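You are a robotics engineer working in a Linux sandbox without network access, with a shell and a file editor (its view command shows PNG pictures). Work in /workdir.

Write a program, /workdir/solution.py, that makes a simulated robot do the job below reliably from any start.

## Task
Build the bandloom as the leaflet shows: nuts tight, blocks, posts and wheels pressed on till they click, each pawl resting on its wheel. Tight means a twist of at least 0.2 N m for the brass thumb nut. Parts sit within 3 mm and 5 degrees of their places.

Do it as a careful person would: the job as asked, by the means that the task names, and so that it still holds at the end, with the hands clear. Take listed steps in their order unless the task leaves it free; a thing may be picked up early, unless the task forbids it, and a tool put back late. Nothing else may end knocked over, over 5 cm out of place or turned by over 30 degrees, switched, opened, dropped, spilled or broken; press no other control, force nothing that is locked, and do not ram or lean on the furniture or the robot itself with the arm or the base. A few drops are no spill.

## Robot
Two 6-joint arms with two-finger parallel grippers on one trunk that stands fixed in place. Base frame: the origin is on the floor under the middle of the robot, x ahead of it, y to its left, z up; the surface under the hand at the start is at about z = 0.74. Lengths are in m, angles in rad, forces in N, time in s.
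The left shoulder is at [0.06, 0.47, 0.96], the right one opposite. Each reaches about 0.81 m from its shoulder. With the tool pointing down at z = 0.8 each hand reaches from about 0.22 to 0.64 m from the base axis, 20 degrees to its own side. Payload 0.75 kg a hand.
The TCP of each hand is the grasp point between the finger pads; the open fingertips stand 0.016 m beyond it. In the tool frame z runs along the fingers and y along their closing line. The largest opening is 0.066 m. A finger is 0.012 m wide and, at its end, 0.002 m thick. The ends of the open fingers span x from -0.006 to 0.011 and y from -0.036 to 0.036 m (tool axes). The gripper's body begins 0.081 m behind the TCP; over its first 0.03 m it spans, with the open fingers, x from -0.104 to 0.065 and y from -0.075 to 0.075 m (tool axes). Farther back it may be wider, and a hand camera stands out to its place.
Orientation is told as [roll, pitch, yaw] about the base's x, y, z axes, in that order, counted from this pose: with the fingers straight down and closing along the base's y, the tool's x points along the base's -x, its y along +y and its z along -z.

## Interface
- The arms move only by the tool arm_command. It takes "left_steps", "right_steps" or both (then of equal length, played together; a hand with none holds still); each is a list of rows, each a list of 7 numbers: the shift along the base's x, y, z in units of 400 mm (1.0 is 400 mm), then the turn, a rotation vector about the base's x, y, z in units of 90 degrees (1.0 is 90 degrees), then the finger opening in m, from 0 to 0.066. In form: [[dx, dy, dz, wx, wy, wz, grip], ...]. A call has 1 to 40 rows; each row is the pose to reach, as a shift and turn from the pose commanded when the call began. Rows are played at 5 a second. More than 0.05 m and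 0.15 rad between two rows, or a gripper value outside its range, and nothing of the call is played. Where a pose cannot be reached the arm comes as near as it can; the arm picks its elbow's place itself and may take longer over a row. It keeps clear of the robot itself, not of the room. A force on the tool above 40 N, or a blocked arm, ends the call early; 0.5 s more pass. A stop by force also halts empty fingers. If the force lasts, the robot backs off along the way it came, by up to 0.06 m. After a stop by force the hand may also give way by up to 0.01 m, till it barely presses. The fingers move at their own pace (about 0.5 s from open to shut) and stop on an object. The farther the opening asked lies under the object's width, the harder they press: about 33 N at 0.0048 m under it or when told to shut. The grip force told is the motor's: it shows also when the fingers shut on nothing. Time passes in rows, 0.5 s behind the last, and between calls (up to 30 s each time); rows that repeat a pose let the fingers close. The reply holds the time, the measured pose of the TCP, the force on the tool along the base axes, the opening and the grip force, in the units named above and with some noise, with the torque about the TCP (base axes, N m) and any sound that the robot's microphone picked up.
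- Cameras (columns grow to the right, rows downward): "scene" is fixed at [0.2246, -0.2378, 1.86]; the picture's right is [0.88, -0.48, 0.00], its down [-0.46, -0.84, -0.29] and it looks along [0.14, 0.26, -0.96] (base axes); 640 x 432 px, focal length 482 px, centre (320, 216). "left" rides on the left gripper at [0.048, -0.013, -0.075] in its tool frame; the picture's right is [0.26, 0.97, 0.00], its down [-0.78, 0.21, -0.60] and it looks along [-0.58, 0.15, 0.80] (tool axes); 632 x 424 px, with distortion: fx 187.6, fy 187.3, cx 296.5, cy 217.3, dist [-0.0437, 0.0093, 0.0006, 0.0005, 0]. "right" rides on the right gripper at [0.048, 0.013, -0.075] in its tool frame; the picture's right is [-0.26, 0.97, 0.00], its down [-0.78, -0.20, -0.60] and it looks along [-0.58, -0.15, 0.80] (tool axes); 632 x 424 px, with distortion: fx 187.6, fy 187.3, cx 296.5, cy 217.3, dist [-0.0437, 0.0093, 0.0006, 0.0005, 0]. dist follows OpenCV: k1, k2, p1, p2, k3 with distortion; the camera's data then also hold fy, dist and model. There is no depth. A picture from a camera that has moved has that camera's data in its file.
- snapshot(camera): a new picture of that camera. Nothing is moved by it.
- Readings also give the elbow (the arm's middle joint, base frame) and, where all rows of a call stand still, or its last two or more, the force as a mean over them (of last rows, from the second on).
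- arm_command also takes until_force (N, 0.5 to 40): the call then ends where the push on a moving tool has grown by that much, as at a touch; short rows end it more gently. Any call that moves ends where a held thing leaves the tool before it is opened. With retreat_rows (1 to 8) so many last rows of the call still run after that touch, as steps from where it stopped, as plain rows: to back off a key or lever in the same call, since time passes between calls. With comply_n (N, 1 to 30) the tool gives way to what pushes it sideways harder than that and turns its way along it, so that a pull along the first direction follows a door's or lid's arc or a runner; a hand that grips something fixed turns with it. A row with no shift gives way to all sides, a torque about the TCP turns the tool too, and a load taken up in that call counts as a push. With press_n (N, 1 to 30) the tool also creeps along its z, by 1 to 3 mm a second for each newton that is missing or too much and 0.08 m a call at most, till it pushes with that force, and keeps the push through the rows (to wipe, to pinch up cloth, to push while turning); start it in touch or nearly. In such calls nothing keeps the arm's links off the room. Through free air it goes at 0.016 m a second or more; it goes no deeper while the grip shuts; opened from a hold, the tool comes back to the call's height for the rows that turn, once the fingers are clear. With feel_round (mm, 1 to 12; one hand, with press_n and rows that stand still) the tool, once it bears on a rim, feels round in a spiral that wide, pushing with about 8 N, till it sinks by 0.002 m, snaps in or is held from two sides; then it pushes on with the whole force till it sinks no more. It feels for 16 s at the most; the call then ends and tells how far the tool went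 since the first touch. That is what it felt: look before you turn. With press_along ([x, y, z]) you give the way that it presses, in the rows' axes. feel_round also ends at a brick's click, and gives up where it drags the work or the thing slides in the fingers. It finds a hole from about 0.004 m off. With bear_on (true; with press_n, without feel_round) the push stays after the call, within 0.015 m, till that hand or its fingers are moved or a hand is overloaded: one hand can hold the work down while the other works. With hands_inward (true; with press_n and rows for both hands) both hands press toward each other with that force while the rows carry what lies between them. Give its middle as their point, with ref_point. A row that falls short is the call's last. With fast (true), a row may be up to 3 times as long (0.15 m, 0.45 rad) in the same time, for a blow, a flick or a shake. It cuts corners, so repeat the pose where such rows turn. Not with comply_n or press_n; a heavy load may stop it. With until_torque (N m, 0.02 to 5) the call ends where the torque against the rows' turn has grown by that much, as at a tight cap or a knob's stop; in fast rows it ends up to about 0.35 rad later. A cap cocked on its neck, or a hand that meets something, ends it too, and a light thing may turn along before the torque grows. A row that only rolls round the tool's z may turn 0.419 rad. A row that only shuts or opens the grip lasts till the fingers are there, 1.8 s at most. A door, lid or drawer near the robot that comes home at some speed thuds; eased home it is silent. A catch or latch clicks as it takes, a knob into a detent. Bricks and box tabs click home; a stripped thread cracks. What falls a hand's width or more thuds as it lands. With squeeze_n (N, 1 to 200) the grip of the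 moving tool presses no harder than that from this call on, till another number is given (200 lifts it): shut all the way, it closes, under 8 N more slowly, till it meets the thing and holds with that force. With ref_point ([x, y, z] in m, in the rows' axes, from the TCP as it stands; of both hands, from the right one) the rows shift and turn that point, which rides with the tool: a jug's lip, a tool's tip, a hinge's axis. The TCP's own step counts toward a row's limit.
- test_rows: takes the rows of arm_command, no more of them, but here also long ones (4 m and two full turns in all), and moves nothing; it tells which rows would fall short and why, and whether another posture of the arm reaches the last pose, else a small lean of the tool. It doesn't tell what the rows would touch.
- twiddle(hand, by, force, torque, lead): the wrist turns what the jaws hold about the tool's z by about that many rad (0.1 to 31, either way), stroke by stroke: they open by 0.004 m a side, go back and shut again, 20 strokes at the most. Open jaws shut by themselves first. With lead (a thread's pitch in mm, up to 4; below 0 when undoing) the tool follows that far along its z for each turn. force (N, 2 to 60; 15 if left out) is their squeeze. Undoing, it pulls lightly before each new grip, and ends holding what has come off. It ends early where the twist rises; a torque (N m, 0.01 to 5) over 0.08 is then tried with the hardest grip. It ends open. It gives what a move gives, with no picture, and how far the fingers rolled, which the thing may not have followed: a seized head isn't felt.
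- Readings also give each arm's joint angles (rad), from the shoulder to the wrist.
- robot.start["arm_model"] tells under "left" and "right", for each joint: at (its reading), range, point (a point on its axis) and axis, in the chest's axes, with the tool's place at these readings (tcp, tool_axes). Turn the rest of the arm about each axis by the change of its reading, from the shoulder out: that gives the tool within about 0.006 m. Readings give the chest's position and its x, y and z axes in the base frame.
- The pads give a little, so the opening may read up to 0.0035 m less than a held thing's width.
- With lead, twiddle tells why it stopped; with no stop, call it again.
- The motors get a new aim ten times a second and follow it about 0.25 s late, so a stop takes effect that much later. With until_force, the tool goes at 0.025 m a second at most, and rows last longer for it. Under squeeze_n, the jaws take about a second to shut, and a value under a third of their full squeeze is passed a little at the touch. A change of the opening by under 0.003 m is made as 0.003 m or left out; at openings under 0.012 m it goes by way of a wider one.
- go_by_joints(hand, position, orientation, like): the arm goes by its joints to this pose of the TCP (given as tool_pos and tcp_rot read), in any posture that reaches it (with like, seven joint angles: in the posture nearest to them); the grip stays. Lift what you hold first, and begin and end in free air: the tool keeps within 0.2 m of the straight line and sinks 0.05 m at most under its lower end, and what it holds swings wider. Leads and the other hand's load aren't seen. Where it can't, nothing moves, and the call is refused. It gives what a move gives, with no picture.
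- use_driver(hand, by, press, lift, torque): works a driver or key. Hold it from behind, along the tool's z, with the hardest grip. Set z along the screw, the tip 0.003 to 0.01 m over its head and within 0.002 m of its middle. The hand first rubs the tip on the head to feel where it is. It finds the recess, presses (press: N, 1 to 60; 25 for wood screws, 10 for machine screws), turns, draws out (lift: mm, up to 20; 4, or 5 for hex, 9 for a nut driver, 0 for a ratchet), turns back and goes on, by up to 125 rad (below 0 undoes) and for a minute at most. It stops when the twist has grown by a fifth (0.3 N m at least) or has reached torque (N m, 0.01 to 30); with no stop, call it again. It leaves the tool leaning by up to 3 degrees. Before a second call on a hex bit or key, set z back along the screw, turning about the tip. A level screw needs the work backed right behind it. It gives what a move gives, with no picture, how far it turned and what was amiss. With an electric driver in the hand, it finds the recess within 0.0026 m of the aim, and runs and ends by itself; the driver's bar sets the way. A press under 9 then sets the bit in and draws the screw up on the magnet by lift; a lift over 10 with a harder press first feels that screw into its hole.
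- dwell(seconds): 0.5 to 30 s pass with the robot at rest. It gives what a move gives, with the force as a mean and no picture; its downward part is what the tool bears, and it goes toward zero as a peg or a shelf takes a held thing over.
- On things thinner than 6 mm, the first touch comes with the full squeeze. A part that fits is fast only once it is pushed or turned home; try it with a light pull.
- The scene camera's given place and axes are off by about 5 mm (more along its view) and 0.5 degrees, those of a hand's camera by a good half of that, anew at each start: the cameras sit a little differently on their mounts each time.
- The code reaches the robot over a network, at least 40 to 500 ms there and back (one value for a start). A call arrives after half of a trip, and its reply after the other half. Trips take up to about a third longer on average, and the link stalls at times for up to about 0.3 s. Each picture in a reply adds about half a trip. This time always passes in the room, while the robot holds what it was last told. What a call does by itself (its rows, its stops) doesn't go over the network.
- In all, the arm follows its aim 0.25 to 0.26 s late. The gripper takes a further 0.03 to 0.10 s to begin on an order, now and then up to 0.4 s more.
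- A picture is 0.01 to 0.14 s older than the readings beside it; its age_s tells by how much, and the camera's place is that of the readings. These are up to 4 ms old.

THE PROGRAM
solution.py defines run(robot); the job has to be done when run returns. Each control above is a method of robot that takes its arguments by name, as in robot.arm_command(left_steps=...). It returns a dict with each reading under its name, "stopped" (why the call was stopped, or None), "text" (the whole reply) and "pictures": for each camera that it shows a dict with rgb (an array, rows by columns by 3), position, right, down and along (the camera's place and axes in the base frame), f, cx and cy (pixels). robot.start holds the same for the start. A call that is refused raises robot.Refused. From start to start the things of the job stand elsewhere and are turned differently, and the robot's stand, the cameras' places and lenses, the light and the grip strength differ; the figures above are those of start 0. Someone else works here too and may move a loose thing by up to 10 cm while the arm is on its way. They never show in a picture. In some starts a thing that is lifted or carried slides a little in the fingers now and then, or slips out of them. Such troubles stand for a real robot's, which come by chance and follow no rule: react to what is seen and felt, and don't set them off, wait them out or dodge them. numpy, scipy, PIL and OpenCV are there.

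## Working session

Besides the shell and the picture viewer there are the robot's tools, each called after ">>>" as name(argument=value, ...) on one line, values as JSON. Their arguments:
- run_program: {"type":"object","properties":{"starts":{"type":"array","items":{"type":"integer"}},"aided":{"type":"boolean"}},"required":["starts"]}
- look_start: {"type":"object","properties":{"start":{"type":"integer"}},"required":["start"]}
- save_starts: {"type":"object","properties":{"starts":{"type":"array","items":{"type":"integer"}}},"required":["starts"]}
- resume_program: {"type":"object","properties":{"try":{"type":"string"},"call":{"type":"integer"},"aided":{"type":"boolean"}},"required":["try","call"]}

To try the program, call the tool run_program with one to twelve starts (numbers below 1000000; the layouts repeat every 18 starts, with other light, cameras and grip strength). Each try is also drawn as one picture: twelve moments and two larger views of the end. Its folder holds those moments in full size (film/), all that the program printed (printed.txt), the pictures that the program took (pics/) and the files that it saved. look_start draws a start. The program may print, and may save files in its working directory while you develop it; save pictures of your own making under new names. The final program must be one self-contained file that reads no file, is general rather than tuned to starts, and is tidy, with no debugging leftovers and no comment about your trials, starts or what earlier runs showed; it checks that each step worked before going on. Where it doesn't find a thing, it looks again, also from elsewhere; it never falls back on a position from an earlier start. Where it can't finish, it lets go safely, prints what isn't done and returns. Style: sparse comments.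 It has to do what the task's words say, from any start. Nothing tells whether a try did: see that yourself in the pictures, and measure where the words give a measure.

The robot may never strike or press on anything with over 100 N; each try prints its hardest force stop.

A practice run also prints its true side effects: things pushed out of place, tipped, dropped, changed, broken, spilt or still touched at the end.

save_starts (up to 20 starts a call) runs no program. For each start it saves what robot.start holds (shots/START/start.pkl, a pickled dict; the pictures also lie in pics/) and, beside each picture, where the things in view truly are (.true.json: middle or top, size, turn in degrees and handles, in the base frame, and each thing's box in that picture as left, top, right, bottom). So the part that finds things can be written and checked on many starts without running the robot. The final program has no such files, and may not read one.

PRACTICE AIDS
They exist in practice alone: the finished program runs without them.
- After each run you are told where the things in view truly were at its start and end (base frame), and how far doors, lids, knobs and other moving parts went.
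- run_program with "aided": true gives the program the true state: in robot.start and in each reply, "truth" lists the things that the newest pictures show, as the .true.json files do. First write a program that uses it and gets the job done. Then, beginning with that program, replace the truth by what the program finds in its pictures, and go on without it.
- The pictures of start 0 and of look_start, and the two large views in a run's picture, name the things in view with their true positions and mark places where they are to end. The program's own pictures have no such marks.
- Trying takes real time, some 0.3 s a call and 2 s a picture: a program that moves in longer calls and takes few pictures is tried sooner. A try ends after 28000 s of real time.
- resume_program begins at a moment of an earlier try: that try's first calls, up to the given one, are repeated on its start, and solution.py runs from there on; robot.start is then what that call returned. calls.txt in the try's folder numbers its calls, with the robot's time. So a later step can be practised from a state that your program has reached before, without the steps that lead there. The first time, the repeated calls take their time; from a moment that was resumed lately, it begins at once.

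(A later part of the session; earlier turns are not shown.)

>>> run_program(starts=[40,41,42,43,44,45,46,47])

```text
start 40: the program ran to its end; ended at 3636 s after 1494 calls; force stops 0; side effects: none; picture: runs/045_start40/film.png
truly, at the start (base frame, m): band loom base middle [0.525, 0.15, 0.779], turned -90.0 degrees; eared loom side middle [0.535, 0.577, 0.793], turned -14.0 degrees; plain loom side middle [0.49, 0.425, 0.786], turned 180.0 degrees; notched brace middle [0.555, -0.168, 0.76], turned 0.0 degrees; round warp beam middle [0.554, -0.051, 0.771], turned -90.0 degrees; notched brace middle [0.555, -0.214, 0.76], turned 0.0 degrees; round warp beam middle [0.554, -0.113, 0.771], turned -90.0 degrees; orange pawl middle [0.353, -0.212, 0.755], turned 180.0 degrees; orange pawl middle [0.302, -0.058, 0.746], turned 84.0 degrees; white rigid heddle middle [0.55, 0.347, 0.794], turned -90.0 degrees; yellow weft bobbin middle [0.462, -0.258, 0.776], turned -54.0 degrees; brass thumb nut middle [0.329, 0.152, 0.756], turned -16.0 degrees; brass thumb nut middle [0.383, 0.243, 0.756], turned 174.0 degrees; black ratchet wheel middle [0.352, -0.062, 0.763], turned -90.0 degrees; black ratchet wheel middle [0.352, -0.264, 0.763], turned -158.0 degrees; bearing block middle [0.409, -0.306, 0.751], turned 127.0 degrees
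truly, at the end (base frame, m): band loom base middle [0.442, 0.172, 0.779], turned -93.0 degrees; eared loom side middle [0.356, 0.177, 0.809], turned -93.0 degrees; plain loom side middle [0.479, 0.17, 0.802], turned 87.0 degrees; notched brace middle [0.425, 0.228, 0.806], turned -3.0 degrees; round warp beam middle [0.409, 0.059, 0.816], turned -93.0 degrees; notched brace middle [0.42, 0.118, 0.806], turned -3.0 degrees; round warp beam middle [0.421, 0.289, 0.816], turned 87.0 degrees; orange pawl middle [0.332, 0.277, 0.843], turned 87.0 degrees; orange pawl middle [0.32, 0.079, 0.844], turned -93.0 degrees; white rigid heddle middle [0.422, 0.173, 0.84], turned 87.0 degrees; yellow weft bobbin middle [0.534, 0.097, 0.792], turned -142.0 degrees; brass thumb nut middle [0.382, 0.176, 0.782], turned -112.0 degrees; brass thumb nut middle [0.462, 0.171, 0.782], turned 81.0 degrees; black ratchet wheel middle [0.322, 0.294, 0.816], turned -93.0 degrees; black ratchet wheel middle [0.31, 0.065, 0.816], turned -93.0 degrees; bearing block middle [0.334, 0.063, 0.839], turned 86.0 degrees
undone []

start 41: the program ran to its end; ended at 3431 s after 1569 calls; force stops 0; side effects: none; picture: runs/045_start41/film.png
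truly, at the start (base frame, m): band loom base middle [0.525, 0.1, 0.779], turned -90.0 degrees; eared loom side middle [0.49, 0.489, 0.793], turned -180.0 degrees; plain loom side middle [0.49, 0.375, 0.786], turned -180.0 degrees; notched brace middle [0.555, -0.218, 0.76], turned 0.0 degrees; round warp beam middle [0.554, -0.101, 0.771], turned -90.0 degrees; notched brace middle [0.67, -0.279, 0.76], turned 5.0 degrees; round warp beam middle [0.554, -0.163, 0.771], turned -90.0 degrees; orange pawl middle [0.353, -0.262, 0.755], turned -180.0 degrees; orange pawl middle [0.428, -0.357, 0.751], turned -75.0 degrees; white rigid heddle middle [0.55, 0.297, 0.794], turned -90.0 degrees; yellow weft bobbin middle [0.348, -0.114, 0.776], turned 153.0 degrees; brass thumb nut middle [0.352, 0.129, 0.756], turned 165.0 degrees; brass thumb nut middle [0.3, 0.35, 0.747], turned -165.0 degrees; black ratchet wheel middle [0.32, 0.069, 0.763], turned -75.0 degrees; black ratchet wheel middle [0.308, -0.192, 0.761], turned 118.0 degrees; bearing block middle [0.369, -0.187, 0.756], turned 54.0 degrees
truly, at the end (base frame, m): band loom base middle [0.416, 0.108, 0.779], turned -89.0 degrees; eared loom side middle [0.329, 0.107, 0.809], turned -89.0 degrees; plain loom side middle [0.453, 0.108, 0.802], turned 91.0 degrees; notched brace middle [0.395, 0.163, 0.806], turned 1.0 degrees; round warp beam middle [0.391, -0.007, 0.816], turned -89.0 degrees; notched brace middle [0.397, 0.053, 0.806], turned 1.0 degrees; round warp beam middle [0.387, 0.223, 0.816], turned 91.0 degrees; orange pawl middle [0.296, 0.205, 0.844], turned 91.0 degrees; orange pawl middle [0.301, 0.008, 0.844], turned -89.0 degrees; white rigid heddle middle [0.394, 0.108, 0.84], turned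 91.0 degrees; yellow weft bobbin middle [0.513, 0.04, 0.792], turned -158.0 degrees; brass thumb nut middle [0.436, 0.109, 0.782], turned -75.0 degrees; brass thumb nut middle [0.356, 0.107, 0.782], turned 2.0 degrees; black ratchet wheel middle [0.291, -0.009, 0.816], turned -89.0 degrees; black ratchet wheel middle [0.288, 0.221, 0.816], turned 91.0 degrees; bearing block middle [0.315, -0.008, 0.839], turned 88.0 degrees
undone []

start 42: the program ran to its end; ended at 3106 s after 1452 calls; force stops 0; side effects: none; picture: runs/045_start42/film.png
truly, at the start (base frame, m): band loom base middle [0.526, 0.198, 0.779], turned -90.0 degrees; eared loom side middle [0.428, 0.659, 0.791], turned -18.0 degrees; plain loom side middle [0.488, 0.473, 0.786], turned -180.0 degrees; notched brace middle [0.557, -0.12, 0.76], turned 0.0 degrees; round warp beam middle [0.556, -0.003, 0.771], turned -90.0 degrees; notched brace middle [0.558, -0.166, 0.76], turned 0.0 degrees; round warp beam middle [0.556, -0.065, 0.771], turned -90.0 degrees; orange pawl middle [0.356, -0.165, 0.755], turned -180.0 degrees; orange pawl middle [0.31, -0.081, 0.753], turned -132.0 degrees; white rigid heddle middle [0.549, 0.395, 0.794], turned -90.0 degrees; yellow weft bobbin middle [0.398, -0.092, 0.776], turned 123.0 degrees; brass thumb nut middle [0.344, 0.394, 0.756], turned -90.0 degrees; brass thumb nut middle [0.401, 0.394, 0.756], turned -90.0 degrees; black ratchet wheel middle [0.342, 0.263, 0.763], turned -113.0 degrees; black ratchet wheel middle [0.341, 0.069, 0.763], turned -7.0 degrees; bearing block middle [0.35, -0.028, 0.756], turned 26.0 degrees
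truly, at the end (base frame, m): band loom base middle [0.461, 0.209, 0.779], turned -92.0 degrees; eared loom side middle [0.375, 0.212, 0.809], turned -92.0 degrees; plain loom side middle [0.498, 0.208, 0.802], turned 88.0 degrees; notched brace middle [0.439, 0.155, 0.806], turned -2.0 degrees; round warp beam middle [0.43, 0.095, 0.816], turned -92.0 degrees; notched brace middle [0.442, 0.265, 0.806], turned -2.0 degrees; round warp beam middle [0.438, 0.325, 0.816], turned 88.0 degrees; orange pawl middle [0.342, 0.114, 0.844], turned -92.0 degrees; orange pawl middle [0.349, 0.312, 0.843], turned 88.0 degrees; white rigid heddle middle [0.441, 0.209, 0.84], turned -92.0 degrees; yellow weft bobbin middle [0.554, 0.136, 0.792], turned -159.0 degrees; brass thumb nut middle [0.48, 0.209, 0.782], turned 174.0 degrees; brass thumb nut middle [0.401, 0.211, 0.782], turned 145.0 degrees; black ratchet wheel middle [0.339, 0.329, 0.816], turned -92.0 degrees; black ratchet wheel middle [0.331, 0.099, 0.816], turned -92.0 degrees; bearing block middle [0.363, 0.328, 0.839], turned 88.0 degrees
undone []

start 43: the program ran to its end; ended at 3299 s after 1475 calls; force stops 0; side effects: none; picture: runs/045_start43/film.png
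truly, at the start (base frame, m): band loom base middle [0.525, 0.2, 0.779], turned -90.0 degrees; eared loom side middle [0.538, 0.64, 0.793], turned 16.0 degrees; plain loom side middle [0.49, 0.475, 0.786], turned -180.0 degrees; notched brace middle [0.555, -0.118, 0.76], turned 0.0 degrees; round warp beam middle [0.554, -0.001, 0.771], turned -90.0 degrees; notched brace middle [0.555, -0.164, 0.76], turned 0.0 degrees; round warp beam middle [0.554, -0.063, 0.771], turned -90.0 degrees; orange pawl middle [0.353, -0.162, 0.755], turned -180.0 degrees; orange pawl middle [0.306, -0.231, 0.746], turned -72.0 degrees; white rigid heddle middle [0.55, 0.397, 0.794], turned -90.0 degrees; yellow weft bobbin middle [0.404, -0.272, 0.755], turned -166.0 degrees; brass thumb nut middle [0.344, 0.273, 0.756], turned -89.0 degrees; brass thumb nut middle [0.348, 0.347, 0.756], turned 42.0 degrees; black ratchet wheel middle [0.365, 0.032, 0.763], turned -143.0 degrees; black ratchet wheel middle [0.35, 0.173, 0.763], turned 53.0 degrees; bearing block middle [0.358, -0.075, 0.756], turned 27.0 degrees
truly, at the end (base frame, m): band loom base middle [0.465, 0.208, 0.779], turned -102.0 degrees; eared loom side middle [0.379, 0.225, 0.809], turned -102.0 degrees; plain loom side middle [0.5, 0.201, 0.802], turned 78.0 degrees; notched brace middle [0.455, 0.266, 0.806], turned -12.0 degrees; round warp beam middle [0.415, 0.101, 0.816], turned -102.0 degrees; notched brace middle [0.433, 0.158, 0.806], turned 169.0 degrees; round warp beam middle [0.461, 0.326, 0.816], turned -102.0 degrees; orange pawl middle [0.37, 0.328, 0.844], turned 78.0 degrees; orange pawl middle [0.331, 0.134, 0.844], turned -102.0 degrees; white rigid heddle middle [0.445, 0.212, 0.84],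 turned -102.0 degrees; yellow weft bobbin middle [0.544, 0.12, 0.792], turned -124.0 degrees; brass thumb nut middle [0.484, 0.204, 0.782], turned -72.0 degrees; brass thumb nut middle [0.405, 0.22, 0.782], turned 105.0 degrees; black ratchet wheel middle [0.318, 0.121, 0.816], turned 79.0 degrees; black ratchet wheel middle [0.364, 0.346, 0.816], turned 78.0 degrees; bearing block middle [0.548, 0.309, 0.839], turned -103.0 degrees
undone []

start 44: the program ran to its end; ended at 3325 s after 1556 calls; force stops 0; side effects: none; picture: runs/045_start44/film.png
truly, at the start (base frame, m): band loom base middle [0.525, 0.2, 0.779], turned -90.0 degrees; eared loom side middle [0.433, 0.667, 0.792], turned -48.0 degrees; plain loom side middle [0.49, 0.475, 0.786], turned -180.0 degrees; notched brace middle [0.555, -0.118, 0.76], turned 0.0 degrees; round warp beam middle [0.554, -0.001, 0.771], turned -90.0 degrees; notched brace middle [0.555, -0.164, 0.76], turned 0.0 degrees; round warp beam middle [0.554, -0.063, 0.771], turned -90.0 degrees; orange pawl middle [0.353, -0.162, 0.755], turned -180.0 degrees; orange pawl middle [0.419, -0.234, 0.755], turned 14.0 degrees; white rigid heddle middle [0.55, 0.397, 0.794], turned -90.0 degrees; yellow weft bobbin middle [0.478, -0.216, 0.776], turned -90.0 degrees; brass thumb nut middle [0.333, 0.262, 0.756], turned -147.0 degrees; brass thumb nut middle [0.305, 0.2, 0.749], turned -46.0 degrees; black ratchet wheel middle [0.308, 0.009, 0.761], turned 40.0 degrees; black ratchet wheel middle [0.303, -0.107, 0.76], turned 97.0 degrees; bearing block middle [0.343, -0.202, 0.756], turned 102.0 degrees
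truly, at the end (base frame, m): band loom base middle [0.471, 0.232, 0.779], turned -93.0 degrees; eared loom side middle [0.385, 0.237, 0.809], turned -93.0 degrees; plain loom side middle [0.508, 0.23, 0.802], turned 87.0 degrees; notched brace middle [0.454, 0.288, 0.806], turned -3.0 degrees; round warp beam middle [0.45, 0.349, 0.816], turned -93.0 degrees; notched brace middle [0.447, 0.179, 0.806], turned -3.0 degrees; round warp beam middle [0.437, 0.119, 0.816], turned -93.0 degrees; orange pawl middle [0.35, 0.14, 0.844], turned -93.0 degrees; orange pawl middle [0.361, 0.337, 0.846], turned 86.0 degrees; white rigid heddle middle [0.45, 0.233, 0.84], turned -93.0 degrees; yellow weft bobbin middle [0.563, 0.157, 0.792], turned -101.0 degrees; brass thumb nut middle [0.411, 0.235, 0.782], turned 88.0 degrees; brass thumb nut middle [0.491, 0.231, 0.782], turned -168.0 degrees; black ratchet wheel middle [0.351, 0.354, 0.816], turned 87.0 degrees; black ratchet wheel middle [0.338, 0.125, 0.816], turned -93.0 degrees; bearing block middle [0.526, 0.114, 0.839], turned -94.0 degrees
undone []

start 45: the program ran to its end; ended at 3393 s after 1420 calls; force stops 1, the hardest at 40 N; side effects: none; picture: runs/045_start45/film.png
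truly, at the start (base frame, m): band loom base middle [0.5, 0.103, 0.779], turned 3.0 degrees; eared loom side middle [0.441, 0.602, 0.792], turned -158.0 degrees; plain loom side middle [0.49, 0.425, 0.786], turned 180.0 degrees; notched brace middle [0.555, -0.168, 0.76], turned 0.0 degrees; round warp beam middle [0.554, -0.051, 0.771], turned -90.0 degrees; notched brace middle [0.555, -0.214, 0.76], turned 0.0 degrees; round warp beam middle [0.554, -0.113, 0.771], turned -90.0 degrees; orange pawl middle [0.353, -0.212, 0.755], turned -180.0 degrees; orange pawl middle [0.371, -0.278, 0.755], turned 125.0 degrees; white rigid heddle middle [0.55, 0.347, 0.794], turned -90.0 degrees; yellow weft bobbin middle [0.464, -0.309, 0.767], turned -117.0 degrees; brass thumb nut middle [0.329, 0.276, 0.756], turned 153.0 degrees; brass thumb nut middle [0.443, 0.289, 0.756], turned 79.0 degrees; black ratchet wheel middle [0.352, -0.062, 0.763], turned -90.0 degrees; black ratchet wheel middle [0.327, -0.148, 0.763], turned 20.0 degrees; bearing block middle [0.418, -0.05, 0.766], turned -90.0 degrees
truly, at the end (base frame, m): band loom base middle [0.477, 0.187, 0.779], turned -6.0 degrees; eared loom side middle [0.469, 0.101, 0.809], turned -6.0 degrees; plain loom side middle [0.481, 0.224, 0.802], turned 174.0 degrees; notched brace middle [0.53, 0.161, 0.806], turned 84.0 degrees; round warp beam middle [0.589, 0.149, 0.816], turned 174.0 degrees; notched brace middle [0.421, 0.172, 0.806], turned 84.0 degrees; round warp beam middle [0.36, 0.172, 0.816], turned -5.0 degrees; orange pawl middle [0.368, 0.081, 0.844], turned 174.0 degrees; orange pawl middle [0.564, 0.06, 0.844], turned -6.0 degrees; white rigid heddle middle [0.475, 0.167, 0.84], turned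 -6.0 degrees; yellow weft bobbin middle [0.557, 0.276, 0.792], turned 1.0 degrees; brass thumb nut middle [0.471, 0.127, 0.782], turned 43.0 degrees; brass thumb nut middle [0.479, 0.207, 0.782], turned 170.0 degrees; black ratchet wheel middle [0.579, 0.05, 0.816], turned -6.0 degrees; black ratchet wheel middle [0.351, 0.073, 0.816], turned 175.0 degrees; bearing block middle [0.369, 0.26, 0.839], turned -7.0 degrees
undone []

start 46: the program ran to its end; ended at 4153 s after 1937 calls; force stops 0; side effects: none; picture: runs/045_start46/film.png
truly, at the start (base frame, m): band loom base middle [0.526, 0.2, 0.779], turned -90.0 degrees; eared loom side middle [0.49, 0.589, 0.793], turned 180.0 degrees; plain loom side middle [0.49, 0.475, 0.786], turned 180.0 degrees; notched brace middle [0.555, -0.118, 0.76], turned 0.0 degrees; round warp beam middle [0.554, -0.001, 0.771], turned -90.0 degrees; notched brace middle [0.575, -0.164, 0.76], turned -171.0 degrees; round warp beam middle [0.554, -0.063, 0.771], turned -90.0 degrees; orange pawl middle [0.353, -0.162, 0.755], turned -180.0 degrees; orange pawl middle [0.634, -0.258, 0.746], turned -4.0 degrees; white rigid heddle middle [0.55, 0.397, 0.794], turned -90.0 degrees; yellow weft bobbin middle [0.478, -0.216, 0.776], turned -90.0 degrees; brass thumb nut middle [0.332, 0.316, 0.756], turned -59.0 degrees; brass thumb nut middle [0.393, 0.384, 0.756], turned 0.0 degrees; black ratchet wheel middle [0.306, -0.072, 0.761], turned -23.0 degrees; black ratchet wheel middle [0.323, 0.067, 0.763], turned -164.0 degrees; bearing block middle [0.309, 0.188, 0.753], turned 0.0 degrees
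truly, at the end (base frame, m): band loom base middle [0.456, 0.219, 0.779], turned -93.0 degrees; eared loom side middle [0.37, 0.224, 0.809], turned -94.0 degrees; plain loom side middle [0.492, 0.216, 0.802], turned 87.0 degrees; notched brace middle [0.439, 0.275, 0.806], turned -3.0 degrees; round warp beam middle [0.422, 0.106, 0.816], turned -94.0 degrees; notched brace middle [0.432, 0.165, 0.806], turned 177.0 degrees; round warp beam middle [0.435, 0.335, 0.816], turned 86.0 degrees; orange pawl middle [0.345, 0.325, 0.844], turned 86.0 degrees; orange pawl middle [0.332, 0.127, 0.844], turned -94.0 degrees; white rigid heddle middle [0.435, 0.22, 0.84], turned -94.0 degrees; yellow weft bobbin middle [0.547, 0.143, 0.792], turned -149.0 degrees; brass thumb nut middle [0.395, 0.223, 0.782], turned 21.0 degrees; brass thumb nut middle [0.475, 0.218, 0.782], turned -140.0 degrees; black ratchet wheel middle [0.336, 0.341, 0.816], turned -94.0 degrees; black ratchet wheel middle [0.323, 0.112, 0.816], turned -94.0 degrees; bearing block middle [0.361, 0.34, 0.839], turned 85.0 degrees
undone []

start 47: the program ran to its end; ended at 3119 s after 1413 calls; force stops 0; side effects: none; picture: runs/045_start47/film.png
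truly, at the start (base frame, m): band loom base middle [0.525, 0.1, 0.779], turned -90.0 degrees; eared loom side middle [0.466, 0.51, 0.793], turned 163.0 degrees; plain loom side middle [0.49, 0.375, 0.786], turned -180.0 degrees; notched brace middle [0.555, -0.218, 0.76], turned 0.0 degrees; round warp beam middle [0.554, -0.101, 0.771], turned -90.0 degrees; notched brace middle [0.555, -0.264, 0.76], turned 0.0 degrees; round warp beam middle [0.554, -0.163, 0.771], turned -90.0 degrees; orange pawl middle [0.353, -0.262, 0.755], turned -180.0 degrees; orange pawl middle [0.301, -0.096, 0.746], turned 110.0 degrees; white rigid heddle middle [0.55, 0.297, 0.794], turned -90.0 degrees; yellow weft bobbin middle [0.503, -0.36, 0.767], turned -66.0 degrees; brass thumb nut middle [0.319, 0.272, 0.756], turned 158.0 degrees; brass thumb nut middle [0.383, 0.256, 0.756], turned -173.0 degrees; black ratchet wheel middle [0.341, 0.104, 0.763], turned -134.0 degrees; black ratchet wheel middle [0.324, -0.204, 0.763], turned -65.0 degrees; bearing block middle [0.363, -0.095, 0.756], turned -17.0 degrees
truly, at the end (base frame, m): band loom base middle [0.439, 0.115, 0.779], turned -92.0 degrees; eared loom side middle [0.353, 0.117, 0.809], turned -91.0 degrees; plain loom side middle [0.476, 0.114, 0.802], turned 88.0 degrees; notched brace middle [0.42, 0.17, 0.806], turned -2.0 degrees; round warp beam middle [0.409, 0.001, 0.816], turned -91.0 degrees; notched brace middle [0.417, 0.06, 0.806], turned -1.0 degrees; round warp beam middle [0.415, 0.23, 0.816], turned 90.0 degrees; orange pawl middle [0.326, 0.216, 0.844], turned 89.0 degrees; orange pawl middle [0.319, 0.019, 0.844], turned -91.0 degrees; white rigid heddle middle [0.418, 0.115, 0.84], turned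 -92.0 degrees; yellow weft bobbin middle [0.533, 0.042, 0.792], turned 63.0 degrees; brass thumb nut middle [0.379, 0.116, 0.782], turned -57.0 degrees; brass thumb nut middle [0.459, 0.114, 0.782], turned 170.0 degrees; black ratchet wheel middle [0.316, 0.232, 0.816], turned 89.0 degrees; black ratchet wheel middle [0.31, 0.003, 0.816], turned 89.0 degrees; bearing block middle [0.339, 0.232, 0.839], turned -92.0 degrees
undone []
```

```bash
cd /workdir; grep "MISHAP\|GAVE\|END" runs/045_*/trace.txt | cut -c1-220; wc -l src/*.py
```

```text
runs/045_start40/trace.txt:[642] MISHAP the fingers missed the brace
runs/045_start40/trace.txt:[1117] MISHAP the pawl slipped out
runs/045_start40/trace.txt:[1494] END cpu 232 mem 793 UNDONE []
runs/045_start41/trace.txt:[1104] MISHAP the fingers missed the wheel
runs/045_start41/trace.txt:[1300] MISHAP the post is not where it was
runs/045_start41/trace.txt:[1466] MISHAP the heddle is not in its place
runs/045_start41/trace.txt:[1569] END cpu 298 mem 937 UNDONE []
runs/045_start42/trace.txt:[1240] MISHAP the post is not where it was
runs/045_start42/trace.txt:[1452] END cpu 203 mem 921 UNDONE []
runs/045_start43/trace.txt:[761] MISHAP the beam slipped out
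runs/045_start43/trace.txt:[1193] MISHAP no way to move the pawl
runs/045_start43/trace.txt:[1213] MISHAP no way to move the pawl
runs/045_start43/trace.txt:[1475] END cpu 230 mem 919 UNDONE []
runs/045_start44/trace.txt:[951] MISHAP the fingers missed the block
runs/045_start44/trace.txt:[1413] MISHAP the heddle is not where it was
runs/045_start44/trace.txt:[1556] END cpu 247 mem 718 UNDONE []
runs/045_start45/trace.txt:[1044] MISHAP the left arm stopped: stopped in row 12 (left hand): the force on the tool passed its limit at 40 N (the readings are from after the stop); the commanded pose is now the measured 
runs/045_start45/trace.txt:[1420] END cpu 227 mem 764 UNDONE []
runs/045_start46/trace.txt:[308] MISHAP the nut is not in its place
runs/045_start46/trace.txt:[379] MISHAP the nut is not in its place
runs/045_start46/trace.txt:[540] MISHAP the nut does not come tight
runs/045_start46/trace.txt:[1353] MISHAP the fingers missed the block
runs/045_start46/trace.txt:[1663] MISHAP the post is not where it was
runs/045_start46/trace.txt:[1688] MISHAP the fingers missed the post
runs/045_start46/trace.txt:[1871] MISHAP the heddle is not where it was
runs/045_start46/trace.txt:[1937] END cpu 303 mem 809 UNDONE []
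runs/045_start47/trace.txt:[1107] MISHAP no way to move the pawl
runs/045_start47/trace.txt:[1413] END cpu 256 mem 933 UNDONE []
   276 src/a_geom.py
   197 src/b_parts.py
   246 src/c_see.py
   230 src/d_arm.py
   118 src/e_calibrate.py
   355 src/f_find.py
   112 src/g_room.py
   216 src/h_plan.py
   337 src/i_eyes.py
   198 src/j_hands.py
   359 src/k_build.py
    74 src/l_run.py
  2718 total
```

```bash
cd /workdir; cat src/k_build.py src/l_run.py
```

```text
# ---------------------------------------------------------------- building

TIGHT = 0.26


class Builder(Hands):
    drags = 0

    def stretch(self, T):
        """How awkward the places on a base at these poses are for the arms."""
        places = [goal for goal in self.goals if goal.kind in (NUT, BOBBIN, *PRESSED)]
        far = self.far(apply(T, [goal.T[:3, 3] for goal in places]))
        return ((far - [0.56 if goal.kind is NUT else 0.585 for goal in places]).clip(0) ** 2) @ [20000 if goal.kind is NUT else 600 for goal in places]

    def beside(self, T, things, margin):
        """For each pose of the base, which of the things are nearer than the margin to its outline or to the wheels' way."""
        def distance(P):
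            x, y, z = np.moveaxis(P, -1, 0)
            return np.maximum(abs(x) - PLATE.shape.hi[0], np.maximum(y, -y - 0.055 * (z > 0.025)) - PLATE.shape.hi[1]).min(-1)

        return np.array([distance(apply(inv(T), apply(t.T, t.shape.skin(0.01)))) < margin for t in things])

    def site_base(self):
        """Drags the base by a pin to where the arms reach its places, and clears the ground there first."""
        mat = self.things[0]
        for _ in range(12):
            self.take_stock()
            small = [t for t in self.loose() if t.shape.radius < 0.06]
            fixed = [t for t in self.things[1:] if t not in small + self.loom]
            ways, best = grid(*[np.arange(-12, 13) * 0.01] * 2, [0]), (np.inf,)
            for x, y, _, h in PINS[:6]:
                pin = np.array([x, y, h]) * MM
                path = dragged(self.base.T, pin, ways, 0.1)
                corners = apply(inv(mat.T) @ path[-1], PLATE.shape.corners)
                overhang = np.maximum(mat.shape.lo - corners, corners - mat.shape.hi)[..., :2].max((1, 2)).clip(0)
                near = self.beside(path[-1], small, 0.02) | self.beside(path[2], small, 0.005)
                cost = (self.stretch(path[-1]) + 0.7 * near.sum(0) + (overhang / 0.01) ** 2 + 4 * np.linalg.norm(ways, axis=1) + ways.any(1) * (0.7 + 2 * self.drags + 0.5 * (h < 20))
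                        + 9 * (self.beside(path[-1], fixed, 0.012) | self.beside(path[2], fixed, 0.004)).sum(0)
                        + 99 * ways.any(1) * (norm((apply(self.base.T, pin) - self.arms[0].shoulder)[:2]) > 0.66))
                i = np.argmin(cost)
                if cost[i] < best[0]:
                    best = cost[i], pin, ways[i], path[:, i], [t for t, close in zip(small, near[:, i]) if close]
            _, pin, way, path, blocking = best
            log('say', 'site', best[0], mm(pin, 0), mm(way, 0), 'stretch', self.stretch(self.base.T), self.stretch(path[-1]), [t.kind.name for t in blocking])  #dbg
            if blocking:
                self.put_aside(blocking[0], [(PLATE.shape, T @ at_mm(y=y)) for T in path[[2, -1]] for y in (0, -55)])
            elif way.any():
                self.drag(pin, way)
                self.drags += 1
            else:
                return
            log('checkpoint', self, 'site')  #dbg

    def drag(self, pin, way):
        arm, start = self.arms[0], apply(self.base.T, pin - 0.007 * EZ * (pin[2] > 0.02) - 0.006 * EZ * (pin[2] < 0.02))
        self.park(self.other(arm))
        out = unit((start - arm.shoulder) * (1, 1, 0))
        options = [pose(expm(np.cross(out, EZ) * tilt) @ expm(EZ * heading(out)) @ DOWN, start) @ pose(p=-TIP) for tilt in (0, 0.2, 0.4, 0.6)]
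        T = next(T for T in options if slack(arm.joints(moved(T, np.array([0 * way, way, 0.03 * EZ])))).min() > 0.1)
        G = inv(self.base.T) @ T
        self.travel(arm, T @ shift(z=-BACK), 0.02)
        self.look(arm)
        self.reach(arm, self.base, G)
        arm.set_grip(0)
        before = arm.tool()
        if arm.gap > 0.003:
            self.line(arm, moved(before, way), 0.005, push=unit(way) * 6)
            way = (arm.tool() - before)[:3, 3] * (1, 1, 0)
            self.base.T = dragged(self.base.T, pin, way[None], 0.1, 30)[-1, 0]
        self.back_off(arm, 0.01)
        self.line(arm, moved(arm.tool(), 0.04 * EZ), grip=WIDEST)
        self.find_loom(arm.snapshot(), 0.024)
        self.look(arm)

    def insert(self, arm, goal, place):
        """Puts the held part to its place, given in the base's frame, searching under a light push where it sticks."""
        def tool(out, aside=0.0, spin=0.0):
            motion = np.concatenate(np.broadcast_arrays(aside - np.multiply.outer(out, way), np.multiply.outer(spin, way)), -1)
            return nudged(self.base.T @ aim, motion) @ inv(arm.hold)

        def off():
            return diff(inv(self.base.T) @ arm.held.T, aim)

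        def left():
            return -off()[:3] @ goal.way

        def go(out, free):
            self.line(arm, tool(out), 0.002)
            arm.steer(self.base.T[:3, :3] @ (off()[:3] * free))
            log('say', '  tap', mm(off()), arm.force)  #dbg

        def spiral(out):
            s, start = np.linspace(0, 1, 38), self.rng.uniform(0, 2 * PI)
            angles, size = 16 * s + start, np.minimum(6 * s, 1.2 - 1.2 * s)
            aside = np.outer(np.cos(angles), self.base.T[:3, 0]) + np.outer(np.sin(angles), np.cross(way, self.base.T[:3, 0]))
            spin = min(0.06, 0.004 / goal.kind.shape.radius) * np.sin(27 * s + start) * (upright and goal.kind not in (NUT, BOBBIN))
            arm.sweep(arm.joints(tool(out - stride * (0.35 + 0.45 * s), 0.7 * stride * size[:, None] * aside, size * spin)), np.zeros(3))
            self.check(arm)

        def enter():
            """Taps the part in as far as it goes. Tells whether that is far enough, and in the right place."""
            while (out := left()) > 0.2 * stride:
                go(max(out - stride, -stride / 2), across)
                if left() > out - 0.4 * stride:
                    break
            if left() < goal.play:
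                self.look(arm)
                log('say', '  in', mm(off()))  #dbg
            return left() < goal.play and not astray()

        def astray():
            return norm((inv(self.base.T) @ arm.held.T - place)[:3, 3] * across * (1, 0.4 if goal.slides else 1, 1)) > 0.0032

        way, upright, across = self.base.T[:3, :3] @ goal.way, goal.way[2] < 0, 1 - abs(goal.way)
        aim, stride = place, 0.008 if upright else 0.005
        self.park(self.other(arm))
        self.travel(arm, tool(goal.depth + 0.014))
        self.look(arm)
        self.watch(arm, np.array([arm.tool(), tool(goal.depth / 2), tool(-0.003), tool(0.0) @ shift(z=-BACK)]))
        for attempt in range(12):
            if attempt % 3 == 0 or astray() and left() < goal.depth - 0.003:
                out = goal.depth if attempt == 0 or astray() else left()
                self.line(arm, moved(arm.tool(), (left() - out - 0.004) * way), 0.005)
                arm.unsure = attempt in (3, 9)
                self.look(arm)
                aim = moved(place, self.rng.normal(0, 0.0012 * (attempt > 3), 3) * across)
                self.settle(arm, tool(out + 0.002), 0.0006, 4)
                log('say', '  hover', mm(off()))  #dbg
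            else:
                spiral(left())
                self.look(arm)
                log('say', '  spiral', mm(off()), arm.force)  #dbg
            if enter():
                break
        else:
            self.line(arm, moved(arm.tool(), (left() - goal.depth - 0.014) * way))
            raise Mishap(f'the {goal.kind.name} does not go in')
        aim = place
        for again in range(2 * goal.slides):
            out = left() + 0.002
            for _ in range(5):
                if abs(off()[1]) > 0.001 and not self.listen(goal):
                    go(out, EY)
            if goal.kind is HEDDLE:
                return go(0.0, EY)
            if self.press(arm, goal, 24, left() + 0.003) or again:
                return
            self.look(arm)

    def put_in(self, goal):
        """Brings a part to the goal and lets it go there. Returns the arm that did it."""
        if not self.held and not self.loose(goal.kind):
            self.search([goal.kind])
        if not self.held and not self.loose(goal.kind):
            raise Mishap(f'no {goal.kind.name} is to be found')
        near = [t for t in self.loose(goal.kind) if not self.held and overlap(t, Thing(goal.kind, self.base.T @ goal.T)) > -0.005][:1]
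        try:
            arm, T = self.fetch(self.held or near or self.loose(goal.kind), lambda planner: goal.station(planner, self.base, self.room(*near)))
        except Stuck:
            self.make_way(goal)
            raise
        self.insert(arm, goal, inv(self.base.T) @ T)
        log('checkpoint', self, 'inserted ' + goal.kind.name)  #dbg
        return self.release(arm, goal)

    def make_way(self, goal):
        """When no grasp will do: looks again, then moves the part, and in turn with that what lies near it or its place."""
        thing = self.rng.choice(self.held or self.loose(goal.kind))
        near = [t for t in self.loose() if t is not thing and max(overlap(t, thing), overlap(t, Thing(goal.kind, self.base.T @ goal.T))) > -0.03]
        if not self.failures and not self.held:
            thing.lost = True
            self.duds.append(thing.centre)
        else:
            self.put_aside(self.rng.choice(near) if near and self.failures % 3 == 0 and not self.held else thing)

    def release(self, arm, goal):
        goal.thing, arm.held.T = arm.held, self.base.T @ goal.T
        self.loom.append(goal.thing)
        before = len(self.heard)
        self.let_go(arm)
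        if 'thud' in self.heard[before:] and goal.kind is not BOBBIN:
            self.disown(goal)
            raise Mishap(f'the {goal.kind.name} fell off')
        return arm

    def sight(self, goal, views):
        """Fits the goal's part to the views, near its place. Tells whether they show it there."""
        thing, way = goal.thing, self.base.T[:3, :3] @ goal.way
        scenery, along = [t for t in self.scenery() if t is not thing], np.outer(way, way)
        prior = spread((0.001, 0.02)) + block_diag(0.003 ** 2 * along, 0.06 ** 2 * along)
        starts = [y * EY - out * goal.way for y in (0, -0.004, 0.004)[:1 + 2 * goal.slides] for out in (0, 0.004, 0.008, 0.012)]
        found = fittest(fitted(thing, self.base.T @ moved(goal.T, start), views, scenery, prior) for start in starts)
        sharpen(found, views, scenery, prior)
        if goal.kind is HEDDLE:
            found = fitted(thing, lengthwise(found, views, scenery), views, scenery, prior)
        thing.T, thing.fit = found.T, found.fit
        log('say', '  sight', len(views), '%.2f' % thing.fit)  #dbg
        return goal.admits(inv(self.base.T) @ thing.T) and thing.fit > (0.47 if len(views) < 3 else 0.42)

    def inspect(self, goal, arm=None):
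        """Makes sure that the goal's part is in its place: by its click, by the hand that is there, else from several sides."""
        xy, z = np.split(apply(self.base.T @ goal.T, goal.kind.centre), [2])
        if not (goal.kind in PRESSED and self.listen(goal) or arm and self.sight(goal, self.look(arm))
                or self.sight(goal, self.gather(xy - 0.03, xy + 0.03, 4, max(MAT + 0.11, z[0] + 0.05), z[0], self.loom))):
            self.disown(goal)
            raise Mishap(f'the {goal.kind.name} is not in its place')

    def disown(self, goal):
        self.loom.remove(goal.thing)
        goal.thing.lost, goal.thing, goal.done, goal.clicked = True, None, False, False

    def place(self, goal):
        self.take_stock()
        stray = [t for t in self.loose(goal.kind) if not goal.thing and not self.held and norm((t.T - self.base.T @ goal.T)[:3, 3]) < 0.01]
        if stray and goal.presses < 3 and goal.admits(inv(self.base.T) @ stray[0].T):
            goal.thing = stray[0]
            self.loom.append(goal.thing)
        else:
            self.inspect(goal, None if goal.thing else self.put_in(goal))
        if goal.kind is NUT:
            self.screw(goal)
        elif goal.kind is PAWL:
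            with contextlib.suppress(Blocked):
                self.bed(goal)
        if not self.listen(goal) and goal.kind in PRESSED:
            self.press_home(goal)
        goal.done, goal.thing.T = True, self.base.T @ goal.T
        log('checkpoint', self, 'placed ' + goal.kind.name)  #dbg

    def listen(self, goal):
        """Whether the goal's part has clicked in; a pop casts doubt on its neighbours too."""
        for sound in self.heard:
            for other in self.goals if sound == 'pop' else ():
                if other.kind in PRESSED and norm((other.T - goal.T)[:3, 3]) < 0.06:
                    other.done = other.clicked = False
            goal.clicked = sound in ('snap', 'click')
        self.heard.clear()
        return goal.clicked

    def press(self, arm, goal, limit, depth):
        """Pushes straight down, harder and harder, until the part snaps in or gives way, and then only lightly."""
        start, force, aside, last = arm.tool(), 4, np.zeros(3), 0.0
        while force < 58 and not (self.listen(goal) or arm.stopped or force > 8 and arm.force[2] > limit + 8 * (force < 36)):
            miss = (arm.tool() - start)[:3, 3]
            if miss[2] < -depth:
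                break
            force += 4 if last - miss[2] < 0.001 else 1
            aside, last = np.clip(aside - 0.5 * miss * (1, 1, 0), -0.003, 0.003), miss[2]
            arm.play([arm.pushing(arm.joints(moved(start, aside + last * EZ)), -force * EZ)] * 3)
            log('say', '  press', force, mm(diff(inv(self.base.T) @ arm.tool(), inv(self.base.T) @ start)[:3]), arm.force)  #dbg
        arm.play(np.linspace(arm.aim, arm.pushing(arm.q, -4 * EZ), 4)[1:])
        return self.listen(goal)

    def approach(self, places, gap, leans):
        """Takes the hand that suits best to just behind one of the fingertips' poses, given in the base's frame, leaning if need be.

        Returns the arm and the tool's pose at that place.
        """
        def cost(arm, G, lean):
            T = self.base.T @ G
            reach = awkwardness(arm.joints(np.array([T, T @ shift(z=-BACK)]))).max() + norm(lean) ** 2
            return reach + tightness(room.clearance(hand_solids(T @ shift(z=-0.006), gap), 0.01)) if reach < np.inf else reach

        room = self.room()
        options = [(arm, place @ pose(expm(lean)) @ flip @ pose(p=-TIP), lean)
                   for place, arm, flip, lean in itertools.product(places, self.arms, HALF_TURN, np.array(leans))]
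        arm, G, lean = min(options, key=lambda option: cost(*option))
        log('say', '  approach', arm.side, '%.2f' % cost(arm, G, lean), lean, mm(apply(G, TIP), 0))  #dbg
        if cost(arm, G, lean) == np.inf:
            raise Blocked('no hand gets to the place')
        self.park(self.other(arm))
        self.travel(arm, self.base.T @ G @ shift(z=-BACK), gap)
        self.look(arm)
        return arm, G

    def pinch(self, places, gap):
        """Pinches a part against the side's wall. Returns the arm that did it."""
        arm, G = self.approach(places, gap, np.outer(np.arange(-3, 4) * 0.27, EY))
        self.reach(arm, self.base, G)
        arm.set_grip(0)
        log('say', '  pinch', mm(arm.gap), arm.squeeze, mm(diff(inv(self.base.T) @ arm.tool(), G)))  #dbg
        self.back_off(arm, gap - 2 * SPARE)
        return arm

    def press_home(self, goal):
        """Pinches a wheel on; or pushes a block or a post down with the fingertips, after pinching it flush with the wall."""
        x, y, z = goal.T[:3, 3]
        if goal.kind is WHEEL:
            arm = self.pinch([pose(expm(-0.27 * s * EZ) @ DOWN, (x + 0.0165 * s, y - 0.0065, z + 0.003)) for s in (np.sign(x), -np.sign(x))], WIDEST)
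        else:
            if goal.presses or goal.aside > 0.0015:
                arm = self.pinch([pose(DOWN, (x + s * (0.006 if goal.kind is BLOCK else 0.009), y, z - 0.005)) for s in (1, -1)], 0.032)
                self.line(arm, moved(arm.tool(), 0.75 * goal.kind.shape.hi[2] * EZ))
            place = pose(expm(PI / 2 * EZ * (goal.kind is POST)) @ DOWN, (x, y, z + goal.kind.shape.hi[2] + max(goal.out, 0.002) + 0.004))
            arm, G = self.approach([place], 0.015 if goal.kind is POST else 0.003, LEANS[:17])
            self.reach(arm, self.base, G)
            self.line(arm, moved(arm.tool(), -0.004 * EZ), 0.002)
            self.press(arm, goal, 33, 0.012)
            self.line(arm, arm.tool() @ shift(z=-BACK))
        goal.presses += 1
        self.inspect(goal, arm)
        if not self.listen(goal) and (goal.out > 0.0012 or goal.presses < 2):
            if goal.presses % 3 == 0:
                self.disown(goal)
            raise Mishap(f'the {goal.kind.name} does not click')

    def bed(self, goal):
        """Pinches a pawl up to the wall if it stands off, and turns the wheel on until the pawl drops between two teeth."""
        x, y, z = goal.T[:3, 3]
        for attempt in range(5):
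            if goal.out > 0.0013 and attempt % 3 == 0:
                arm = self.pinch([pose(DOWN, (x + 0.011 * np.sign(x), y + 0.006, z - 0.004))], 0.05)
            elif goal.spin * np.sign(x) > 0.06:
                arm, G = self.approach(pose(expm(np.outer((1.1, 1.57, 2), EZ)) @ DOWN, (x + 0.052 * np.sign(x), y - 0.002, z - 0.008)), 0.0, LEANS)
                self.reach(arm, self.base, G)
                self.line(arm, moved(arm.tool(), -0.013 * EZ), 0.002)
                self.line(arm, arm.tool() @ shift(z=-BACK - 0.013))
            else:
                return
            self.inspect(goal, arm)

    def screw(self, goal):
        """Runs the nut down its stud, stroke by stroke, and near the end in short steps while watching the twist."""
        def joints(rolls, height=0.0):
            level = pose(DOWN, (self.base.T @ goal.T)[:3, 3] + (thread + height) * EZ)
            return arm.joints(level @ turn(EZ, rolls - arm.joints(level)[5]) @ pose(p=-TIP))

        nut, thread, idle, twist, misses = goal.thing, np.clip(goal.out, 0, 0.006), [0.1], 0.0, 0
        arm, _ = self.approach([pose(DOWN, goal.T[:3, 3] + 0.013 * EZ)], 0.032, [(0, 0, 0)])
        for _ in range(14):
            arm.glide([joints(arm.q[5], 0.013)], grip=0.032)
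            arm.roll(-2.8)
            nut.T = self.base.T @ goal.T @ shift(z=thread)
            self.look(arm)
            arm.glide([joints(-2.8, 0.006), joints(-2.8)], 0.004)
            arm.settle(joints(-2.8), 0.001)
            arm.set_grip(0)
            gap, start, roll = arm.gap, apply(arm.tool(), TIP), -2.8
            misses += abs(gap - 0.025) > 0.003
            while abs(gap - 0.025) < 0.003 and roll < 2.75 and twist < TIGHT and arm.gap > 0.023 and norm(apply(arm.tool(), TIP) - start) < 0.006:
                step = min(0.08 if twist > 0.07 else 0.28 if thread < 0.003 else 5.6, 2.8 - roll)
                path, roll = joints(np.linspace(roll, roll + step, int(step / 0.14) + 2)), roll + step
                turned = arm.sweep(path, -6 * EZ, **{'until_torque': 0.2} if step > 1 else {})
                twist = arm.torque[2] - np.median(idle) if turned else max(twist, 0.1)
                idle += [arm.torque[2]] if turned and twist < 0.07 else []
                log('say', '  twist', '%.2f %.2f' % (arm.q[5], twist), mm(apply(inv(arm.tool()), nut.T[:3, 3])), mm(arm.gap)) if twist > 0.07 or step > 1 else 0  #dbg
                if not turned:
                    break
            thread = max(thread - (arm.q[5] + 2.8) / (2 * PI) * MM, 0.0)
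            arm.glide([arm.q])
            arm.set_grip(0.032)
            if twist >= TIGHT or misses > 1:
                break
        self.line(arm, arm.tool() @ shift(z=-BACK))
        self.inspect(goal, arm)
        if twist < TIGHT or goal.out > 0.003:
            raise Mishap('the nut does not come tight')


# ---------------------------------------------------------------- the job

class Job(Builder):
    def persist(self, action, *details, keep=None, tries=8):
        """Repeats the action until it works; a part of the kind to keep may stay in the hand for one more try."""
        self.shunned = []
        for self.failures in range(tries):
            self.trying = None
            try:
                self.get_clear()
                for thing in self.held:
                    if thing.kind is not keep or self.failures % 3 == 2:
                        self.put_aside(thing)
                return action(*details)
            except Exception as error:
                trouble = error
                self.shunned += [] if self.trying is None else [self.trying]
                log('mishap', error)  #dbg
        raise Mishap(trouble)

    def get_clear(self):
        """Draws a hand back from whatever it has run into or lost."""
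        for arm in self.arms:
            if arm.stopped and arm.stopped != 'out of reach':
                self.line(arm, moved(arm.tool(), 0.02 * EZ) if arm.held else arm.tool() @ shift(z=-BACK))
            if arm.stopped or arm.held:
                arm.set_grip(arm.grip)
                self.check(arm)

    def review(self):
        """Makes sure that the parts which only lie in their places are still there."""
        self.take_stock()
        views = self.gather(self.base.T[:2, 3] - 0.14, self.base.T[:2, 3] + 0.14, 6, MAT + 0.15, MAT + 0.06, self.loom)
        for goal in self.goals:
            log('review', self, goal, views)  #dbg
            if goal.kind in (PAWL, BOBBIN, HEDDLE):
                goal.done = self.sight(goal, views) and goal.out < 0.002 and abs(goal.spin) < 0.08

    def complete(self):
        while todo := [goal for goal in self.goals if not goal.done]:
            self.persist(self.place, todo[0], keep=todo[0].kind)

    def prepare(self):
        self.persist(self.survey, tries=3)
        log('checkpoint', self, 'survey')  #dbg
        with contextlib.suppress(Mishap):
            self.persist(self.site_base, tries=4)

    def build(self):
        self.complete()
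        for _ in range(3):
            with contextlib.suppress(Mishap):
                self.persist(self.review, tries=2)
            if all(goal.done for goal in self.goals):
                return
            self.complete()

    def withdraw(self):
        self.persist(lambda: [self.park(arm) for arm in self.arms], tries=6)


def run(robot):
    job = Job(robot)
    try:
        job.prepare()
        job.build()
    except Mishap as trouble:
        print('Gave up:', trouble)
    with contextlib.suppress(Mishap):
        job.withdraw()
    undone = [goal.kind.name for goal in job.goals if not goal.done]
    print('Not done: ' + ', '.join(undone) if undone else 'The bandloom is built.')
```

```bash
cd /workdir; cat dev/seg.sh; grep -n "pawl\|review" runs/045_start44/trace.txt | cut -c1-240 | tail -60
```

```text
#!/bin/bash
# seg.sh RUN START a b [width]
awk -v a=$3 -v b=$4 '{n=substr($1,2)+0; if(substr($1,1,1)=="[" && n>=a && n<=b) print}' /workdir/runs/$(printf %03d $1)_start$2/trace.txt | grep -v "  loom [0-9]\|== checkpoint" | sed -e 's/array(//g; s/np.float64//g; s/  */ /g' | cut -c1-${5:-120}
656:[1091] plan pawl 4.6 ['R17', 'L8']
662:[1101]   close right pawl miss -0.5 -2.1 0.1 1.3 2.1 -0.2 gap 15.9 17.2 33.0
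665:[1103] == checkpoint 1102 holding pawl cpu 134
666:[1103] plan pawl 4.0 ['R16', 'L8']
669:[1113]   close left pawl miss -0.4 -0.1 0.7 1.1 3.1 3.1 gap 7.8 8.4 33.2
671:[1117] == checkpoint 1116 holding pawl cpu 135
672:[1117] plan pawl 1.1 ['L8']
705:[1154] == checkpoint 1152 inserted pawl cpu 138
708:[1158]   placed 0.5 -1.0 -1.1 19.0 120.4 -3.8 pawl
714:[1169]   placed -0.3 -1.0 -0.2 10.4 23.2 -30.0 pawl
715:[1169] == checkpoint 1168 placed pawl cpu 140
717:[1172] plan pawl 4.0 ['R17', 'L8']
723:[1182]   close right pawl miss 1.1 -0.5 -0.2 3.9 4.6 -0.4 gap 15.8 17.2 32.6
726:[1184] == checkpoint 1183 holding pawl cpu 141
727:[1184] plan pawl 3.6 ['R16', 'L8']
730:[1192]   close left pawl miss -0.2 0.5 0.5 -5.6 -1.6 -2.6 gap 7.6 8.4 32.7
732:[1196] == checkpoint 1195 holding pawl cpu 142
733:[1196] plan pawl 0.7 ['L8']
753:[1218] == checkpoint 1216 inserted pawl cpu 145
756:[1222]   placed 0.8 -8.4 0.7 56.7 -23.0 -29.8 pawl
763:[1234]   placed 0.4 1.7 0.2 3.7 -51.8 -4.6 pawl
764:[1234] == checkpoint 1233 placed pawl cpu 147
979:[1478]   placed -0.1 -1.0 -0.9 12.1 132.4 2.4 pawl
981:[1478]   placed 0.3 0.8 -1.4 -24.5 -66.4 3.7 pawl
997:[1488]   placed -0.3 -1.5 0.1 10.5 84.8 -13.5 pawl
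1004:[1497]   placed 0.1 1.0 -0.1 -2.1 15.4 -9.3 pawl
1005:[1497] == checkpoint 1496 placed pawl cpu 198
1043:[1516]   placed -0.1 0.5 -1.2 -3.5 124.9 -16.6 pawl
1045:[1516]   placed 0.2 0.7 -0.9 -10.0 -54.7 11.6 pawl
1061:[1527]   placed -0.1 0.8 -0.1 -31.3 52.9 -2.5 pawl
1062:[1527] == checkpoint 1527 placed pawl cpu 223
1100:[1546]   placed 0.1 0.6 -1.0 -2.0 120.6 -13.5 pawl
1102:[1546]   placed 0.2 1.1 -0.6 12.2 -54.8 3.6 pawl
1118:[1556]   placed -0.5 0.8 0.6 -22.6 34.2 -7.5 pawl
1119:[1556] == checkpoint 1556 placed pawl cpu 247
```

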